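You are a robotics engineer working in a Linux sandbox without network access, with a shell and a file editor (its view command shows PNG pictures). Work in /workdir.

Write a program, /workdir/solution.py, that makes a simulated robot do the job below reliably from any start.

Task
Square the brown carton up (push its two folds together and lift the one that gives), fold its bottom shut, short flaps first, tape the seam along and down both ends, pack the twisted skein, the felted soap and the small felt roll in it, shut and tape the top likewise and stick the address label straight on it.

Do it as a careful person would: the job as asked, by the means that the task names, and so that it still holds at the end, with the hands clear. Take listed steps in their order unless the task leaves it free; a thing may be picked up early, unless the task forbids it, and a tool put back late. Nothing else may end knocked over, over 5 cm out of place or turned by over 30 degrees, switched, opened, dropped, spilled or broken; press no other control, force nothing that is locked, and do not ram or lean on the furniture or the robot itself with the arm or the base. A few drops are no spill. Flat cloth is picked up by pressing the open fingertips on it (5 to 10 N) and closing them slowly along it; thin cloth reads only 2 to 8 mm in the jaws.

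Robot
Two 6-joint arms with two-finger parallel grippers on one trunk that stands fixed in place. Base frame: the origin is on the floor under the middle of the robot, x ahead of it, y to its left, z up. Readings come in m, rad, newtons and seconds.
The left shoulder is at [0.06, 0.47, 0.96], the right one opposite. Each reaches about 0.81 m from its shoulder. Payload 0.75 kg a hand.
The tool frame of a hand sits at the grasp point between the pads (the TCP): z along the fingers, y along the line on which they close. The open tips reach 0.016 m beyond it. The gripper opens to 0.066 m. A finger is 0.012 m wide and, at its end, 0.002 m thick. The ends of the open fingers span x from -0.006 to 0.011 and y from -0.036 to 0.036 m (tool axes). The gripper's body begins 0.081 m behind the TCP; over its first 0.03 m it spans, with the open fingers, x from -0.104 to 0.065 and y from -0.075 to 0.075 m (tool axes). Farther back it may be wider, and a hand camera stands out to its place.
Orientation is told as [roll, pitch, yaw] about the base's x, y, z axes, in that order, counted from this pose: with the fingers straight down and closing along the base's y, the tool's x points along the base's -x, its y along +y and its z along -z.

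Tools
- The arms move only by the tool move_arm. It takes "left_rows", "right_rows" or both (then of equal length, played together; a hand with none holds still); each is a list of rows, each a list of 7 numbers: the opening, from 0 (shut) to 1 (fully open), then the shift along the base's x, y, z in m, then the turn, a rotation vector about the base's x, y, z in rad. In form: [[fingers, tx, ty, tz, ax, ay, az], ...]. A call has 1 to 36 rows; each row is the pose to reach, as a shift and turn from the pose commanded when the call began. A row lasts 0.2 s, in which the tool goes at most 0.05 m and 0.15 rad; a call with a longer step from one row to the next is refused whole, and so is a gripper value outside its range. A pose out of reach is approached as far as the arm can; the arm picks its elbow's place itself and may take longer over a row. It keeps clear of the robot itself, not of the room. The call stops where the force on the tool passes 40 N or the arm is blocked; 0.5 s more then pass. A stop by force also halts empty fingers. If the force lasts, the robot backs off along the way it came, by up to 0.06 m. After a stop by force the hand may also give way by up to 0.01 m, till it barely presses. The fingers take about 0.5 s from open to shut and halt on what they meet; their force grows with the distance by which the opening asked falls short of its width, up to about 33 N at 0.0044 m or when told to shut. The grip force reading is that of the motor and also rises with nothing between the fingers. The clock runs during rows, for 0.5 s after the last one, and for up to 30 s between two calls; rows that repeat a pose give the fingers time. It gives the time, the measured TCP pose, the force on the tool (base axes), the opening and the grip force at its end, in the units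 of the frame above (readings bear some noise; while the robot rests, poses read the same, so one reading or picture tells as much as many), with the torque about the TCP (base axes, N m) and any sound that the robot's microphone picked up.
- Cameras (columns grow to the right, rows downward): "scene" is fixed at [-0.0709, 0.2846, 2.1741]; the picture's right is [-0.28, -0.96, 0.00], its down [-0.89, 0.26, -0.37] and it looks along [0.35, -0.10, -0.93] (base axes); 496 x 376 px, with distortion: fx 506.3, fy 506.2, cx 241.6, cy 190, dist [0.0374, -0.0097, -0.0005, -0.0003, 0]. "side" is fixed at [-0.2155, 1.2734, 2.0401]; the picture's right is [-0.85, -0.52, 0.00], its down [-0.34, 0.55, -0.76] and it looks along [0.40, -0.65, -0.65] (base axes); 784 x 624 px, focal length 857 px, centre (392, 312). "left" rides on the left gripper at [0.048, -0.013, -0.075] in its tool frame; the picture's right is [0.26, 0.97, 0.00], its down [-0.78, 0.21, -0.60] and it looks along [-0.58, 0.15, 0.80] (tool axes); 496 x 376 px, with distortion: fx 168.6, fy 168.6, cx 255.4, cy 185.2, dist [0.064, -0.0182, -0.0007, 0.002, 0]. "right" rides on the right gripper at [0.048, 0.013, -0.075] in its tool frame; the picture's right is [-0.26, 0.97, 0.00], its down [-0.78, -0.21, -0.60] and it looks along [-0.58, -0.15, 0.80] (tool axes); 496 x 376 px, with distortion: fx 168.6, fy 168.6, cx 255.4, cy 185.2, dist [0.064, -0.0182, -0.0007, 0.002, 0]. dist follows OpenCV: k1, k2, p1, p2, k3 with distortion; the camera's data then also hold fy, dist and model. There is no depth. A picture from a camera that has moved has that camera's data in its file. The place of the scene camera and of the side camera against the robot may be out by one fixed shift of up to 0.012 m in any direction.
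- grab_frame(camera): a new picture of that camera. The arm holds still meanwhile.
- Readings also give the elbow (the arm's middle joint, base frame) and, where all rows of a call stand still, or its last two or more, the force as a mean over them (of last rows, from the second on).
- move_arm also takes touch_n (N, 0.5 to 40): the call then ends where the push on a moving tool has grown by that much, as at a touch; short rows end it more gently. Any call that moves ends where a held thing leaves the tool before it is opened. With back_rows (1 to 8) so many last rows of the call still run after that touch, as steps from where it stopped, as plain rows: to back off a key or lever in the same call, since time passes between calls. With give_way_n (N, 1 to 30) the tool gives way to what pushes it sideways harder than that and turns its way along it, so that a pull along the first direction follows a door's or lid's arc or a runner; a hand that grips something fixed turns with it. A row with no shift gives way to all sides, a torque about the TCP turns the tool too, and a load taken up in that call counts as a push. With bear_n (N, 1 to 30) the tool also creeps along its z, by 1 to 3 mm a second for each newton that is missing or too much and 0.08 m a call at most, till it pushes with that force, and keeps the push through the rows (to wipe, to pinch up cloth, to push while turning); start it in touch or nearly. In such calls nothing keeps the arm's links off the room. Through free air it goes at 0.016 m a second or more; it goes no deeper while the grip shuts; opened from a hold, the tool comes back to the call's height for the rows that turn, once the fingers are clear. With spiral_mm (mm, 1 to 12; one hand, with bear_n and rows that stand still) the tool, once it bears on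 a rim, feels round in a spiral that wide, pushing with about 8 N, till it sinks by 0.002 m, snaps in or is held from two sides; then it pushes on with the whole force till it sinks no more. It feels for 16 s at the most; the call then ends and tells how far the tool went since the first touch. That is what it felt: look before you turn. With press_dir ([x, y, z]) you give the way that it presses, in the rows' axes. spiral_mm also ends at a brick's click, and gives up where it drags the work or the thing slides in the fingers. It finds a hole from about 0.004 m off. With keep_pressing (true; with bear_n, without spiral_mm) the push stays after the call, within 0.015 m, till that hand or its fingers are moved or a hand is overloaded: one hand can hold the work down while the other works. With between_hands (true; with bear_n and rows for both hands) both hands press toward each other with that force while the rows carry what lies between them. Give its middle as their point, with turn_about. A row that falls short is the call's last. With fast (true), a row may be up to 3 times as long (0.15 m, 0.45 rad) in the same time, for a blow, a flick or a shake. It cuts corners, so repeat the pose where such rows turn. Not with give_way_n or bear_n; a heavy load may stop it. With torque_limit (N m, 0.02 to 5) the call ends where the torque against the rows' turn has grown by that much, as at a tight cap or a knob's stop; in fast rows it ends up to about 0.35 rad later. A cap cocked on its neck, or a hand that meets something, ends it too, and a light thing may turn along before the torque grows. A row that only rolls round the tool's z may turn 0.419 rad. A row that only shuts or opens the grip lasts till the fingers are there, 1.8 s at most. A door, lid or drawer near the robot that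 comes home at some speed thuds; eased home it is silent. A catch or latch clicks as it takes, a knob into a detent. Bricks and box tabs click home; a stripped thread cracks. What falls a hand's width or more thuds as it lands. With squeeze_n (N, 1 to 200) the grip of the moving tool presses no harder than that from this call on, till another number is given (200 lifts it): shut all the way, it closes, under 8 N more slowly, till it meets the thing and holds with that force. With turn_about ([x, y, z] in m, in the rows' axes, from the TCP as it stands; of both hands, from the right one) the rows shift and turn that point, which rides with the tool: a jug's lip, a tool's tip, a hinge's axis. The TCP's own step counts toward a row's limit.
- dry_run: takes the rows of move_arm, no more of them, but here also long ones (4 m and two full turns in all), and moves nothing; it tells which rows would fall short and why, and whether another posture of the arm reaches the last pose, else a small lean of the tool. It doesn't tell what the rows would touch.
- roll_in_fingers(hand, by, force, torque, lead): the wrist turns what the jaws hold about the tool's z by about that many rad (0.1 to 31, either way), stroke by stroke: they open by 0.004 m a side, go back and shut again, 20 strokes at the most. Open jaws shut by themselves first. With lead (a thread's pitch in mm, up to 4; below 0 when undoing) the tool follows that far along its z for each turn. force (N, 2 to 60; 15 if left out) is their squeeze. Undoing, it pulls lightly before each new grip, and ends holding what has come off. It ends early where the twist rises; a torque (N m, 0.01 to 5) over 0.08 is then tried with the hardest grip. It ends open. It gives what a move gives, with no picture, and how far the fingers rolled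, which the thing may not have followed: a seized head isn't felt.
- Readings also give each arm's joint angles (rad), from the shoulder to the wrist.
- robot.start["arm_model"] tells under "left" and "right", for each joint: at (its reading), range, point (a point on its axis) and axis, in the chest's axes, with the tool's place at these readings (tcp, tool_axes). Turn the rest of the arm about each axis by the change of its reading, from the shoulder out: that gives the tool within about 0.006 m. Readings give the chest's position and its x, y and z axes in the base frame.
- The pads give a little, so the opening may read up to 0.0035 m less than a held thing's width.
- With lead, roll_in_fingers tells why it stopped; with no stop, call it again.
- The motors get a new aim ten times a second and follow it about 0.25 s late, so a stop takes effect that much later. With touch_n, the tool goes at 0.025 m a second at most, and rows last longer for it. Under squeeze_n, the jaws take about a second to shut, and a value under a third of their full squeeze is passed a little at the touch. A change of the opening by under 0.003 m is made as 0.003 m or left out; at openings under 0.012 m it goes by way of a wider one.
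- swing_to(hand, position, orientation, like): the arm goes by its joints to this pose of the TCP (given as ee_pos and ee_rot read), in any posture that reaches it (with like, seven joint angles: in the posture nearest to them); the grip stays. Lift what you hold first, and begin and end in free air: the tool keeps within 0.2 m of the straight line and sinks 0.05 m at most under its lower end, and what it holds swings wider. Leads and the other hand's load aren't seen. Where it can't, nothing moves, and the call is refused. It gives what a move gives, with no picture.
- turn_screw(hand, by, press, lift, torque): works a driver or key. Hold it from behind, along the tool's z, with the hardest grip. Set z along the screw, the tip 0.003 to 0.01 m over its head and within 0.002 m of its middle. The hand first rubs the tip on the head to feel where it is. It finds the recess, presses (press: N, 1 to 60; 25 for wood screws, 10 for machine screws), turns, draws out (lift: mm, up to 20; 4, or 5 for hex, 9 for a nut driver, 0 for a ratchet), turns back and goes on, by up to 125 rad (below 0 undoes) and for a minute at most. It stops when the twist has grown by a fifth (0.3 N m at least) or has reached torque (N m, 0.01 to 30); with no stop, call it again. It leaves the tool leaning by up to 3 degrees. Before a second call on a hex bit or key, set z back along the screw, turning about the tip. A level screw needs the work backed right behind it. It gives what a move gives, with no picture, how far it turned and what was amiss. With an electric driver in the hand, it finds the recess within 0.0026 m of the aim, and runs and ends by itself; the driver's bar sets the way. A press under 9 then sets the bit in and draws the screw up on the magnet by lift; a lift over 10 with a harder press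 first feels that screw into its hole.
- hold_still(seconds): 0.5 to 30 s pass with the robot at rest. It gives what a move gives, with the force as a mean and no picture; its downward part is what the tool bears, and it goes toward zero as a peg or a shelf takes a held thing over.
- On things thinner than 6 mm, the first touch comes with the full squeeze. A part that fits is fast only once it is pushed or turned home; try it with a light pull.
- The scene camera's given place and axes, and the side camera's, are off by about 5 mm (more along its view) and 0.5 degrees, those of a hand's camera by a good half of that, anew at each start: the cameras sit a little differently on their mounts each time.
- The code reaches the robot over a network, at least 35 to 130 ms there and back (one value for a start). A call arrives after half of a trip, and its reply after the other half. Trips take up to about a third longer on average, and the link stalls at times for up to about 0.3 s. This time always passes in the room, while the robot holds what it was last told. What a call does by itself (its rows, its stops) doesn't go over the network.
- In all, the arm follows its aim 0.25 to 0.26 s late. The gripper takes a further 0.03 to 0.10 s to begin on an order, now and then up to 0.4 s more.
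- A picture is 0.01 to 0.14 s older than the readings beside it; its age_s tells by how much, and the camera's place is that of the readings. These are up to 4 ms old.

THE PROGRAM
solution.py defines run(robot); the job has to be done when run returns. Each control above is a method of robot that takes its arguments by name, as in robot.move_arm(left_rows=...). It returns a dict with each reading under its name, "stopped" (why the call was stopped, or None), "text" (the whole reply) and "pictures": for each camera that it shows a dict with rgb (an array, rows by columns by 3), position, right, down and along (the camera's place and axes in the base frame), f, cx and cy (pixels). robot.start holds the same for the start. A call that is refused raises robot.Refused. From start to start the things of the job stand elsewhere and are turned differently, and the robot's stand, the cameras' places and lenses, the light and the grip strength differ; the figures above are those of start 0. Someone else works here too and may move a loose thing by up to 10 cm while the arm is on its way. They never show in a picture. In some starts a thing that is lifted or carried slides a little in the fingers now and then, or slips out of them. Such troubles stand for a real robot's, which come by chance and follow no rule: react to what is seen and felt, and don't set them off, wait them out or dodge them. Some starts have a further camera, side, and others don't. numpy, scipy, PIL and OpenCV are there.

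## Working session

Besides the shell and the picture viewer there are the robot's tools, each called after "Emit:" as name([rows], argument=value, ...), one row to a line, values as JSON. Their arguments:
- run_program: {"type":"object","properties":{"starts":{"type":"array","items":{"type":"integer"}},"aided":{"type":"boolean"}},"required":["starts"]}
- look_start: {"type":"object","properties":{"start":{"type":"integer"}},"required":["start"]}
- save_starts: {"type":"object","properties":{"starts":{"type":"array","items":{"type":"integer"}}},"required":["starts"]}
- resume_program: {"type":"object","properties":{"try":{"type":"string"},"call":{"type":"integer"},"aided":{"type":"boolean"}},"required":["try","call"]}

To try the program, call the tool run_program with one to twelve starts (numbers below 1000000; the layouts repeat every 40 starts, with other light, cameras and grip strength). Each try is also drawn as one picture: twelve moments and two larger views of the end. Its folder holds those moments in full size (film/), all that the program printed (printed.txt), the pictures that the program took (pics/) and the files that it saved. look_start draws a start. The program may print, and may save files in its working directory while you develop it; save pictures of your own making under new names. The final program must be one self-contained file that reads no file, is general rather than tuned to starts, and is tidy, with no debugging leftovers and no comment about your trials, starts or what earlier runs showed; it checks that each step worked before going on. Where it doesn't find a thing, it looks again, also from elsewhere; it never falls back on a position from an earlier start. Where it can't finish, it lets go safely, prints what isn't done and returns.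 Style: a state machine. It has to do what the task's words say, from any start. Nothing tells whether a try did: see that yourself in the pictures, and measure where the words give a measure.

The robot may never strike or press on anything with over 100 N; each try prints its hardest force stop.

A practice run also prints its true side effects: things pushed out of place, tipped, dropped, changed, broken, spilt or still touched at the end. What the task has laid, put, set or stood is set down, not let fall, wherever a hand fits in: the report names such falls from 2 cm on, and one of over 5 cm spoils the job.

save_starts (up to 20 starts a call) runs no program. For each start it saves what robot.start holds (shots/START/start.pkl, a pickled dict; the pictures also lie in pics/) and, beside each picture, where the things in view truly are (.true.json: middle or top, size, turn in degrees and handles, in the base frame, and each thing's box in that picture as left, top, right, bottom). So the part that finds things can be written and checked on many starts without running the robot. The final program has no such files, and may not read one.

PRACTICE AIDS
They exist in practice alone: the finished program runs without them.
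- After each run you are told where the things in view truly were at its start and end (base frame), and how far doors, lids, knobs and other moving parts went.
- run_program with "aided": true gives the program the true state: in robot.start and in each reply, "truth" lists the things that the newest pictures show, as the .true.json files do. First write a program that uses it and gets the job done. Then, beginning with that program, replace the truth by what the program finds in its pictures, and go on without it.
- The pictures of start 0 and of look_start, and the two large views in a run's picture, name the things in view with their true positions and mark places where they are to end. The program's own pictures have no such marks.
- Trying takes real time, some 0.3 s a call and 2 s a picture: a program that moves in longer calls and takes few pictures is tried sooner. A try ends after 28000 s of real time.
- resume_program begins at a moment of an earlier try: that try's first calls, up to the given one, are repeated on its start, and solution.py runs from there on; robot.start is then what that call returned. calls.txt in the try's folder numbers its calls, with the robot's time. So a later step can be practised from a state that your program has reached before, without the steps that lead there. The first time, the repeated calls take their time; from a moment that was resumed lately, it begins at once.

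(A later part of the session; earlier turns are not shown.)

```bash
cd /workdir; head -c 29000 dev/src/c_job.py
```

```text
# ---------------------------------------------------------------- the job

TRIES = 12
# Angles of flaps from upright, inward. A short flap only passes between long flaps that are ajar.
AJAR, HALF_SHUT, SHUT = -6.0, 25.0, 87.0
GUN_WEIGHT = 3.5 * Z
# The way of the gun's roller, in stretches of points: toward the far end, up from the top, pitch of the gun, push
# toward the far end and push down.
TO_THE_WALL = [[(0.145, 0.04, -98), (0.14, -0.036, -82)]]
UP_THE_WALL = [[(0.119, -0.036, -79, -8)],
               [(0.119, -0.018, -82, -8), (0.119, 0.002, -90, -7.5)]]
ONTO_THE_TOP = [[(0.119, 0.009, -102, -6.5), (0.115, 0.017, -112, -3), (0.095, 0.014, -116, 0, 2.5)],
                [(0.067, 0.012, -116, 0, 7.5)],
                [(0.03, 0.012, -110, 0, 7.5)]]
ALONG_THE_TOP = [[(0.0, 0.012, -110, 0, 7.5), (-0.03, 0.012, -115, 0, 7.5)],
                 [(-0.06, 0.012, -125, 0, 7.5), (-0.08, 0.012, -135, 0, 7.5)],
                 [(-0.105, 0.012, -146, 0, 7.5), (-0.134, 0.006, -155, 0, 2.5), (-0.132, 0.0, -162)]]
DOWN_THE_WALL = [[(-0.126, -0.007, -162)], [(-0.119, -0.007, -162, 2)], [(-0.119, -0.009, -162, 4)], [(-0.119, -0.011, -162, 6)],
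                 [(-0.119, -0.028, -158, 6)], [(-0.119, -0.052, -152, 6)]]
EFFORTS = 1.0, 1.12, 1.25, 1.4
# The things to pack and where each is laid: from the carton's middle toward its far end and to the left, and the height
# from which it is lowered by feel. They keep to the near end, so that the far flap has room to be creased.
ITEMS = {"skein": (-0.025, -0.034, 0.043), "soap": (-0.025, 0.029, 0.05), "roll": (-0.033, -0.007, 0.057)}
SIZES = {"skein": (0.15, 0.038, 0.037), "roll": (0.13, 0.037, 0.038), "soap": (0.082, 0.054, 0.032)}
# Where the left hand looks from at first (x, y, z, heading, tilt, roll); the right hand mirrors it.
SURVEY = [(0.30, 0.42, 1.02, 0, 15, 0), (0.33, 0.45, 0.98, -50, 30, 0), (0.34, 0.33, 1.0, -60, 45, 50),
          (0.33, 0.22, 0.98, -30, 20, 90), (0.28, 0.18, 1.0, -20, 35, 0), (0.32, 0.17, 0.96, -50, 40, -60),
          (0.30, 0.20, 1.0, 20, 35, -40), (0.33, 0.30, 0.97, 40, 25, 0), (0.27, 0.33, 1.03, -15, 45, 0),
          (0.2, 0.27, 1.04, -10, 20, 0)]


def apart(a, b):
    """How far two places (x, y, yaw) differ, with a turn counted 0.1 m from its middle."""
    return norm(np.subtract(a[:2], b[:2])) + 0.1 * abs(math.radians(wrap(a[2] - b[2], 180)))


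def harder(stretches, effort):
    return [[(*point[:3], *(effort * push for push in point[3:])) for point in stretch] for stretch in stretches]


def footprint(name, place):
    """The blocks that a thing fills."""
    parts = {"gun": [((0.04, 0.0085), (0.104, 0.104, 0.058)), ((-0.09, -0.018), (0.13, 0.024, 0.046)), ((0.12, -0.035), (0.07, 0.06, 0.054))],
             "label": [((0.026, 0), (0.13, 0.12, 0.075))]}.get(name) or [((0, 0), SIZES[name])]
    return [block(level(place) + rot(Z, place[2]) @ vec(*middle, size[2] / 2), place[2], size) for middle, size in parts]


def sprawl(place, fingers=True):
    """Balls that fill the room which the flat carton, and the hands at its folds, take on the table."""
    spots = [(x, y, 0.012) for x in (-0.097, -0.04, 0.18, 0.237) for y in np.linspace(-0.113, 0.113, 7)]
    spots += [(-0.128, -0.02, 0.026), (-0.128, 0.02, 0.026), (ramp(place[1], 0.1, 0.15, -0.175, -0.128), 0, 0.022),
              (0.272, -0.01, 0.024), (0.272, 0.01, 0.024)] * fingers
    return np.array([(*(level(place, TABLE + 0.019) + rot(Z, place[2]) @ vec(x, y, 0)), radius) for x, y, radius in spots])


def lying(place, opening):
    """The carton that lies on a long wall at a place, with the short walls raised by an angle."""
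    return Carton("lying", *(place + 0.072 * cos(opening) * heading(place[2])), opening - 90)


class Job:
    """A state machine: each state does one step, checks it and names the next state."""

    def __init__(self, robot):
        self.hands = Hands(robot)
        self.L, self.R, self.eyes = self.hands.L, self.hands.R, Eyes(self.hands)
        self.go, self.solid = self.hands.go, self.hands.solid
        self.places, self.homes, self.flat, self.opening, self.carton, self.front = {}, {}, None, 0, None, 0.2
        self.visits, self.packed, self.taped, self.labelled = collections.Counter(), set(), set(), False
        self.maybe, self.goal, self.seat, self.label_grip, self.label_bite = [], None, None, None, 0.03

    def step(self, state):
        """Run one state and name the next."""
        self.visits[state] += 1
        if self.visits[state] > TRIES:
            return "give_up"
        try:
            return getattr(self, state)()
        except (Trouble, self.hands.robot.Refused) as trouble:
            print(f"{state}: {trouble}")
            return "done" if state == "give_up" else "recover"

    def next_step(self):
        """The step that the squared carton, as it was last seen, is ready for."""
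        pose, (far, left, near, right) = self.carton.pose, self.carton.flaps
        if pose in ("lying", "on end"):
            return "stand_up" if pose == "lying" else "set_upright"
        if pose in self.taped:
            return "tip_over" if pose == "bottom up" else "press_label" if self.label_on_top() is not None else "take_label"
        if self.to_pack:
            return "pick" if max(left, right) < -25 else "spread"
        if min(left, right) > 72:
            return "check_tape"
        if right > HALF_SHUT and self.astray:
            return "shove"
        if min(left, right) > HALF_SHUT:
            return "fold_left"
        if not -14 < left < (3 if pose == "upright" else 14):
            return "spread" if left > 0 else "gather"
        creased = far > SHUT - 4 * min(self.visits["crease_far"], 4) and self.visits["crease_far"] > self.visits["fold_right"]
        return "fold_near" if creased and near > 30 or right > HALF_SHUT else "fold_short"

    @property
    def to_pack(self):
        return [name for name in ITEMS if name not in self.packed and self.carton.pose == "upright"]

    # ------------------------------------------------------------ mishaps

    def put_back(self, arm):
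        """Set the thing in this hand down at its home."""
        name = arm.holds
        place, way = self.homes[name]
        if name == "gun":
            way = [(p - axes @ (self.seat[0] + self.seat[1] @ HANDLE), axes) for p, axes in way]
        self.hands.enter(arm, [(0.0,)], lambda: way)
        self.go({arm: [way[1], (way[2][0] + 0.002 * Z, None, None, 0.3 * GUN_WEIGHT * (name == "gun"))]}, step=0.009)
        self.hands.jaws([arm], 1, NONE)
        self.note(name, place)
        self.go({arm: way[0]})

    def free_hands(self):
        """Set down what the hands hold, but for the label, and back them off. What has slipped out is sought below."""
        for arm in (self.R, self.L):
            if arm.holds in self.homes and arm.width < 0.012:
                self.places[arm.holds], arm.holds = level(arm.p, self.places[arm.holds][2]), None
            if arm.holds == "carton":
                self.hands.lower(arm, 0.06 * (arm.width > 0.001))
            if arm.holds == "carton" or not arm.holds and arm.width > 0.001:
                self.let_go(arm)
            if arm.holds == "gun":
                self.go({arm: (arm.aim[0] + 0.03 * unit(level(arm.p + arm.R @ self.roller - self.carton.top, 0)), None, None, GUN_WEIGHT)}, step=0.008)
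            back = 0.08 * level(arm.shoulder - arm.p, 0) + np.clip(1.1 - arm.p[2], 0.0, 0.12) * Z
            self.go({arm: (arm.aim[0] + back, None, None, NONE)}, step=0.015)
            self.hands.settle(arm, within=0.006)
            if arm.holds in self.homes:
                self.put_back(arm)

    def recover(self):
        self.free_hands()
        return "survey" if not self.carton else "inspect_lying" if self.carton.pose == "lying" and not self.maybe else "inspect"

    def give_up(self):
        steps = {"square the carton up": self.opening > 72, "shut and tape its bottom": "bottom up" in self.taped,
                 **{f"pack the {name}": name in self.packed for name in ITEMS},
                 "shut and tape its top": "upright" in self.taped, "stick the label on straight": self.labelled}
        print("Not done:", ", ".join(step for step, done in steps.items() if not done))
        self.free_hands()
        return "done"

    # ------------------------------------------------------------ looking

    def lookout(self, arm, target, bearing=105, rise=42, away=0.27):
        """A pose from which the hand's camera has a target clear of the fingers."""
        toward = bearing * arm.side
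        return target + away * (cos(rise) * heading(toward) + sin(rise) * Z), lean(toward + 180, 78 - rise), 1, NONE

    def note(self, name, place):
        self.places[name], self.solid[name] = place, footprint(name, place)

    def locate(self, name, arm):
        """Find a thing anew: from where the hand is, else from other sides. Tells whether it lay as it was thought to."""
        old, views = self.places[name], [self.eyes.look(arm), self.eyes.look()]
        for bearing in (None, 130, 175, 90):
            if bearing:
                self.hands.travel({arm: self.lookout(arm, level(old), -bearing, 55, 0.3)})
                views = views[-2:] + [self.eyes.look(arm), self.eyes.look()]
            place, score = spot(name, views, old, 0.25 if bearing else 0.13)
            if score > 0.45:
                self.note(name, level(place, old[2] + wrap(place[2] - old[2], 180)))
                return not bearing and apart(old, place) < 0.015
        raise Trouble(f"the {name} is not to be seen")

    def reach_for(self, arm, name, options, way_for):
        """Go to the second point of the best way to a thing, and see at both points that it still lies there. Gives that way."""
        for _ in range(5):
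            chosen = self.hands.enter(arm, options, way_for, [name])
            if self.locate(name, arm):
                way = way_for(*chosen)
                self.go({arm: way[1]}, free=True)
                place, _ = spot(name, [self.eyes.look(arm)], self.places[name], 0.13)
                if apart(place, self.places[name]) < 0.025:
                    return way
                self.go({arm: way[0]})
        raise Trouble(f"the {name} does not stay where it is seen")

    def taken(self, arm, name, way):
        """Note that a hand has taken a thing by this way; the tape gun keeps its first home."""
        arm.holds, self.solid[name] = name, []
        if name in ITEMS or name not in self.homes:
            self.homes[name] = self.places[name], [pose[:2] for pose in way]

    def watch(self, *arms, flaps=()):
        """Find the carton anew, and the angles of these flaps; these arms are free to go and look."""
        for bearing, span, least in ((105, 0.13, 0.72), (135, 0.13, 0.68), (80, 0.24, 0.64)):
            if arms:
                self.hands.travel({arm: self.lookout(arm, self.carton.middle + 0.03 * Z, bearing, 51, 0.29) for arm in arms})
            numbers, share, carton = find_carton([self.carton] + self.maybe, self.eyes.look_all(), flaps, span)
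            if share > least:
                carton.numbers = numbers
                self.carton, self.solid["carton"], self.maybe = carton, carton.blocks(), []
                return
        raise Trouble("the carton does not show as it should")

    def confirm(self):
        """Make sure that nobody has moved the carton while a hand was on its way."""
        numbers, share, carton = find_carton([self.carton], self.eyes.look_all(), (), 0.13)
        if share > 0.68 and apart(numbers, carton.numbers) > 0.015:
            carton.numbers = numbers
            raise Trouble("the carton has been moved")

    def inspect(self):
        """Look at the squared carton with the free hands, and name the step that it is ready for."""
        loose = self.carton.pose in {"bottom up", "upright"} - self.taped
        self.watch(*(arm for arm in (self.L, self.R) if not arm.holds), flaps=FLAPS * loose)
        return self.next_step()

    def watch_lying(self, wide=0.132):
        """Find the lying carton anew, flat or opened by some angle; tells whether it shows."""
        views = self.eyes.look_all()

        def find(place, angle, span):
            if angle < 5:
                return *find_flat(views, place, span, min(40, 8 + 230 * span)), 0
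            numbers, share = lying(place, angle).fit(views, span)
            return numbers[:3] + 0.072 * sin(numbers[3]) * heading(numbers[2]), share, 90 + numbers[3]

        others = sorted((a for a in (0, 12, 26, 42, 58, 74, 88) if abs(a - self.opening) > 5), key=lambda a: abs(a - self.opening))
        for angle, span in [(self.opening, 0.024), (self.opening, wide)] + [(a, wide) for a in others]:
            place, share, angle = find(self.flat, angle, span)
            if share > 0.6:
                place, share, angle = find(place, angle, 0.006)
            if share > 0.72:
                self.flat, self.opening, self.carton = place, angle, lying(place, angle)
                self.solid["carton"] = self.carton.blocks() if angle else []
                return True
        return False

    def lies_still(self):
        place, opening = self.flat, self.opening
        return self.watch_lying() and apart(place, self.flat) < 0.008 and abs(opening - self.opening) < 6

    def inspect_lying(self):
        """Look at the lying carton with both hands, and name the step that it is ready for."""
        middle = level(self.flat, TABLE + 0.07 * sin(self.opening)) + 0.07 * cos(self.opening) * heading(self.flat[2])
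        for bearing, away, wide in ((125, 0.27, 0.132), (100, 0.33, 0.25)):
            self.hands.travel({arm: self.lookout(arm, middle, bearing, away=away) for arm in (self.L, self.R)})
            if self.watch_lying(wide):
                return "make_room" if self.opening < 14 else "flatten" if self.opening < 72 else "stand_up"
        raise Trouble("the lying carton is not to be seen")

    def survey(self):
        """Look round with both hands, calibrate on what is seen and find the things."""
        self.solid["back"], views = [between((0.5, -1, 0), (1, 1, 1.04))], []
        for x, y, z, toward, tilt, roll in SURVEY:
            self.hands.travel({arm: (vec(x, y * arm.side, z), lean(toward * arm.side, tilt, roll * arm.side), 1)
                               for arm in (self.L, self.R)})
            views += [self.eyes.look(self.L), self.eyes.look(self.R)]
        views.append(self.eyes.look())
        self.flat, share = self.eyes.calibrate(views)
        if share < 0.55:
            return "survey"
        self.front = table_front(views)
        self.solid["back"] = [between((self.front + 0.35, -0.02, 0), (1, 0.7, 1.04)), between((self.front + 0.49, -1, 0), (1, 1, 1.1))]
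        for name in PARTS:
            side = 1 if name in ITEMS else -1
            place, score = spot(name, [v for v in views if not v.arm or v.arm.side == side], (self.front + 0.2, 0.36 * side), 0.3)
            if score < 0.4:
                return "survey"
            self.note(name, place)
        self.carton = lying(self.flat, 0)
        return "make_room"

    # ------------------------------------------------------------ squaring the carton

    def berth(self, yaw, wish, nearest=0.36, high=0.18):
        """A place for the standing carton at the table's front, as near to the y wished for as other things allow."""
        x = max(nearest, self.front + 0.03 + 0.05 * abs(cos(yaw)) + 0.025 * abs(sin(yaw)))
        rim = np.array([rot(Z, yaw) @ vec(a, b, 0.03) for a in np.linspace(-0.105, 0.105, 5) for b in (-0.07, 0, 0.07)])
        things = [b for name in ITEMS for b in self.solid.get(name, [])]
        hand = self.R.balls(*self.to_handle(25, 0)[-1])

        def cost(y):
            balls = np.column_stack([rim + vec(x, y, TABLE), np.full(len(rim), 0.045)])
            walls = block((x, y, TABLE), yaw, (LONG + 0.03, SHORT + 0.03, 2 * high))
            return abs(y - wish) + 8 * overlap(balls, self.solid["gun"]) + 5 * overlap(balls, things) + 8 * overlap(hand, [walls])

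        return vec(x, min(np.arange(-0.08, 0.12, 0.005), key=cost), yaw)

    def taping_berth(self):
        """With the seam across the right arm, the gun reaches both of its ends."""
        yaw, wish = ramp(self.front, 0.29, 0.37, -24, -31), ramp(self.front, 0.29, 0.37, 0.015, -0.01)
        x, y, _ = self.berth(yaw, wish, 0.385 if self.carton.pose == "upright" else 0.36)
        return vec(x, y, yaw + 35 * (y - wish))

    @property
    def astray(self):
        return apart(self.carton.numbers, self.taping_berth()) > 0.035 + 0.01 * self.visits["shove"]

    @property
    def packing_y(self):
        """The farther off the table is, the nearer to the left arm the carton is packed."""
        return ramp(self.front, 0.28, 0.38, 0.04, 0.09)

    def crowding(self, place, fingers=True):
        """How much the flat carton would run into other things at this place."""
        balls = sprawl(place, fingers)
        return overlap(balls, self.solid["gun"]) + 0.5 * overlap(balls, [b for name in ITEMS for b in self.solid[name]])

    def hindrance(self, name, place):
        """How much a thing to pack would be in the way at this place: of squaring, or of the hand beside the open carton."""
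        return overlap(sprawl(self.goal), footprint(name, place)) + max(0.0, self.packing_y + 0.21 - place[1])

    def make_room(self):
        """Choose where both hands get at the flat carton's folds, and name what has to be done first."""
        def cost(place):
            fold = level(place) + 0.26 * heading(place[2])
            return (10 * self.crowding(place) + 3 * max(0.0, abs(place[0] - x - 0.01) - 0.02) + max(0.0, abs(place[1] - 0.12) - 0.04)
                    + 4 * max(0.0, norm(fold - level(self.R.shoulder)) - 0.58) + 0.004 * max(0.0, abs(place[2] + 86) - 8)
                    + 0.3 * apart(place, self.flat) + 5 * self.crowding((place + self.flat) / 2, False))

        x = max(0.37, self.front + 0.07)
        best = min((vec(x + dx, self.flat[1] + dy, yaw) for dx in (-0.015, 0, 0.02, 0.04)
                    for dy in np.arange(-0.1, 0.061, 0.01) for yaw in range(-102, -69, 6)), key=cost)
        stays = cost(self.flat) < cost(best) + 0.07 * (1 + self.visits["slide"])
        self.goal = self.flat if stays else best
        if self.visits["clear"] < 5 and any(self.hindrance(name, self.places[name]) > 0.004 for name in ITEMS):
            return "clear"
        return "square" if stays else "slide"

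    def clear(self):
        """Lay the thing that is most in the way aside."""
        L, name = self.L, max(ITEMS, key=lambda name: self.hindrance(name, self.places[name]))
        others = [b for other in ITEMS if other != name for b in self.solid[other]]

        def dislike(place):
            spots = [(k * SIZES[name][0], 0) for k in (-0.4, 0.4)] + [(0, -0.022), (0, 0.022)]
            room = np.array([(*(level(place, TABLE + 0.019) + rot(Z, place[2]) @ vec(x, y, 0)), 0.04) for x, y in spots])
            return 60 * (overlap(room, others) + self.hindrance(name, place - 0.025 * Y)) + apart(place, self.places[name])

        def down(*place):
            return [(level(place, L.aim[0][2] + z), rot(Z, place[2] - azimuth(-L.aim[1][:, 0])) @ L.aim[1]) for z in (0.06, 0.025, 0)]

        if self.grasp(name):
            leftmost = max(0.39, *(self.places[other][1] for other in ITEMS))
            places = [vec(x, y, yaw) for x in np.arange(max(0.31, self.front + 0.08), self.front + 0.26, 0.02)
                      for y in np.arange(leftmost, 0.25, -0.015) for yaw in (-25, 0, 25)]
            place = self.hands.choose(L, [(dislike(place), *place) for place in places], down)[0]
            self.homes[name] = vec(*place), down(*place)
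            self.go({L: (L.aim[0] + 0.06 * Z,)}, step=0.015)
            self.put_back(L)
        return "make_room"

    def slide(self):
        """Drag the flat carton to its goal under two fingertips."""
        start, goal = self.flat, self.goal

        def drag(along, toward, tilt):
            R, places = lean(toward, tilt), [start + (goal - start) * k for k in (0, 0.5, 1)]
            way = [tip_at(level(p, TABLE + 0.007) + along * heading(p[2]), rot(Z, p[2] - start[2]) @ R, 1,
                          4 * units(level(p - start, 0)) - 6 * Z) for p in places]
            return [(way[0][0] + 0.06 * Z, R, 1, NONE)] + way + [(way[-1][0] + 0.1 * Z, way[-1][1], 1, NONE)]

        options = {arm: [(5 * abs(along - 0.07) + 0.02 * tilt, along, azimuth(level(start) + along * heading(start[2]) - arm.shoulder), tilt)
                         for along in (-0.03, 0.02, 0.07, 0.12, 0.17) for tilt in (0, 6, 12)] for arm in (self.L, self.R)}
        arm = min(options, key=lambda arm: self.hands.choose(arm, options[arm], drag)[2])
        way = drag(*self.hands.enter(arm, options[arm], drag))
        if self.lies_still():
            self.go({arm: way[1:-1]}, step=0.01)
            self.go({arm: (arm.p + 0.08 * Z, None, None, NONE)})
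            self.flat = goal
        return "inspect_lying"

    def square(self):
        """Push the two folds together, lift the right one, and bend the walls well over so that they spring back square."""
        L, R, yaw = self.L, self.R, self.flat[2]
        e, shift = heading(yaw), np.clip(self.flat[1] - 0.05, 0.05, 0.12)
        left, right = level(self.flat) - 0.128 * e, level(self.flat) + 0.268 * e

        def both(up, inward=0.0, force=0.0):
            return {L: tip_at(left + inward * e + up * Z, lean(yaw, 4), 0.6, force * e),
                    R: tip_at(right - inward * e + up * Z, lean(yaw + 180, 14), 0, -force * e)}

        def lifted(angles, effort=1.0):
            ways = {L: [], R: []}
            for angle in angles:
                slide, force = ramp(angle, 30, 90, 0, 1), effort * np.interp(angle, [0, 10, 30, 60, 90], [17, 15, 10, 7, 6])
                arc = SHORT * ((cos(angle) - 1) * e + sin(angle) * Z)
                ways[L].append(tip_at(left + slide * (shift * e + 0.008 * Z), lean(yaw, ramp(angle, 14, 85, 4, 52)), None, force * e))
                ways[R].append(tip_at(right + slide * (shift * e - 0.025 * Z) + arc, lean(yaw + 180, ramp(angle, 40, 90, 14, 0)), None, -force * e))
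            return ways

        def over(angle, force):
            return tip_at(top + 0.125 * (cos(angle) * e + (sin(angle) - 1) * Z),
                          lean(yaw + 160, ramp(angle, 100, 140, 0, 25), -20), None, force * (-4 * e - 10 * Z))

        self.hands.travel({arm: (p, axes, 1) for arm, (p, axes, *_) in both(0.09).items()})
        if not self.lies_still():
            return "inspect_lying"
        self.go(both(0.015), step=0.02, free=True)
        self.hands.settle(L, R, within=0.003)
        self.go(both(-0.006), step=0.005)
        left[2], right[2] = L.tip[2] + 0.0028, R.tip[2] + 0.003
        self.go(both(0.0), step=0.005)
        self.hands.creep(both(0.0, 0.018), 4)
        self.go(both(0.0, 0.02, 2), step=0.005)
        left, right = L.tip, R.tip
        self.go(lifted([0]), step=0.005)
        span = norm(L.tip - R.tip)
        self.go(lifted([2, 4, 6, 8, 10, 14, 18, 22, 26, 30]), step=0.006)
        if not 0.004 < span - norm(L.tip - R.tip) < 0.03:
            self.go(lifted([20, 10, 4], 0.4), step=0.01)
            self.go({arm: [(arm.p + k * 0.02 * e + 0.005 * Z, None, None, NONE), (arm.p + k * 0.04 * e + 0.09 * Z,)]
                     for arm, k in ((L, -1), (R, 1))})
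            return "inspect_lying"
        self.go(lifted(range(40, 91, 10)), step=0.01)
        self.flat, self.opening, top = self.flat + shift * e, 84, R.tip - 0.004 * Z
        self.go({R: tip_at(top, R.aim[1], None, -5 * e - 10 * Z)}, step=0.005)
        self.go({L: [tip_at(L.tip + 0.05 * Z - 0.03 * e, L.aim[1], None, NONE), tip_at(left + 0.19 * Z - 0.1 * e, lean(yaw, 13))]})
        self.go({R: [over(angle, ramp(angle, 90, 120, 1, 0.3)) for angle in range(95, 151, 5)]}, step=0.01)
        self.go({R: [over(angle, 0) for angle in range(150, 99, -10)] + [(top + 0.06 * Z,), (top + 0.1 * Z + 0.02 * e,)]}, step=0.02)
        self.solid["carton"] = lying(self.flat, self.opening).blocks()
        return "inspect_lying"

    def flatten(self):
        """Press a carton that is only ajar flat again, to begin anew."""
        e, axes = heading(self.flat[2]), lean(self.flat[2] + 180, 10)
        way = [tip_at(level(self.flat, TABLE + 0.004) + (0.05 + SHORT * cos(angle)) * e + SHORT * sin(angle) * Z, axes, 1, -5 * Z)
               for angle in np.linspace(self.opening, 0, 8)]
        self.hands.travel({self.R: (way[0][0] + 0.04 * Z, axes, 1)})
        self.go({self.R: way + [(way[-1][0] + 0.1 * Z, axes, 1, NONE)]}, step=0.015)
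        self.opening = 8
        return "inspect_lying"

    # ------------------------------------------------------------ holding the carton by a flap

    def pinch(self, arm, flap, options, onward=lambda p, R, *more: []):
        """Take hold of a flap. Options: dislike, along, tilt, roll and what more the way onward needs. Gives that way."""
        def way(along, tilt, roll, *more):
            p, R = self.carton.pinched(flap, self.carton.flaps[flap], along, tilt, roll)
            off = self.carton.pinched(flap, self.carton.flaps[flap], along, tilt, roll, 0.11)[0]
            poses = [(off - 0.02 * R[:, 2], R, 1, NONE), (p, R)] + onward(p, R, *more)
            return poses + [self.withdrawn(*poses[-1])]

        chosen = self.hands.enter(arm, options, way)
        poses = way(*chosen)
        self.confirm()
        self.go({arm: poses[1]}, step=0.015)
        self.hands.jaws([arm], 0)
        if not 0.001 < arm.width < 0.009:
            raise Trouble("no flap is between the fingers")
        arm.holds = "carton"
        return poses[2:-1], *chosen[3:]

    @staticmethod
    def withdrawn(p, R):
        return p - 0.035 * R[:, 2] + 0.025 * Z, R

    def let_go(self, *arms):
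        self.hands.jaws(arms, 1, NONE)
        self.go({arm: self.withdrawn(*arm.aim) for arm in arms})

    def swing(self, p, R, after, heights, sense=1):
        """The way of a hand that holds the carton while this turns into another pose; heights are those of its middle."""
        start, axis = self.carton, sense * rotvec(after.attitude @ self.carton.attitude.T)
        way = []
        for k, height in zip(np.linspace(0, 1, len(heights)), heights):
            Q = rot(Z, start.yaw + k * (after.yaw - start.yaw)) @ turn(k * axis) @ rot(Z, -start.yaw)
            way.append((level(start.middle + k * (after.middle - start.middle), TABLE + height) + Q @ (p - start.middle), Q @ R))
        return way

    def expect(self, after):
        """The carton is about to be moved; till it is seen again, it may also be as it was."""
        self.carton, self.solid["carton"], self.maybe = after, after.blocks(), [self.carton]

    def set_down(self, arm, way, after):
        self.expect(after)
        self.go({arm: way[:-1]}, step=0.025)
        self.go({arm: (*way[-1], None, -2 * Z)}, step=0.01)

    def carry(self, arm, place):
        """Slide the carton, which this hand holds, to a place."""
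        after, lift = self.carton.at(place), self.carton.lift
        self.set_down(arm, self.swing(*arm.aim, after, (lift + 0.004, lift + 0.01, lift + 0.01, lift + 0.01, lift + 0.008, lift)), after)

    def stand_up(self):
        """Take a short bottom flap and stand the carton on its other end."""
        goals = {yaw: Carton("bottom up", *self.berth(yaw, 0.03), self.carton.numbers[3]) for yaw in (-85, -70, -55)}

        def onward(p, R, yaw):
            return self.swing(p, R, goals[yaw], (0.074, 0.13, 0.17, 0.18, 0.185, 0.175, 0.16, 0.1215))

        options = [(0.01 * abs(tilt - 45) + 0.01 * abs(yaw + 85) + 5 * abs(along + 0.015), along, tilt, roll, yaw)
                   for along in (-0.015, -0.04) for tilt in (30, 45, 55) for roll in (0, 180) for yaw in goals]
        way, yaw = self.pinch(self.L, NEAR, options, onward)
        self.set_down(self.L, way, goals[yaw])
        self.let_go(self.L)
        return self.inspect()

    # ------------------------------------------------------------ shutting an end

    def hold(self, arm, along, place):
        """Take the right long flap toward one end, raise it upright, slide the carton to a place, and press it down."""
        carton, after = self.carton, Carton(self.carton.pose, *place)

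        def onward(p, axes, *grasp):
            raised = [carton.pinched(RIGHT, angle, *grasp) for angle in np.linspace(carton.flaps[RIGHT], AJAR, 4)]
            return raised + self.swing(*raised[-1], after, [after.lift] * 3)

        grasps = [(along, -np.sign(along) * tilt, roll) for tilt in (0, 10, 20, 30, 42) for roll in (0, 180)]
        way, *_ = self.pinch(arm, RIGHT, [(0.02 * abs(abs(grasp[1]) - 20), *grasp, *grasp) for grasp in grasps], onward)
        self.go({arm: [(*pose, None, -2 * Z) for pose in way[:4]]}, step=0.012)
        carton.flaps[RIGHT] = AJAR
        if apart(after.numbers, carton.numbers) > 0.025:
```

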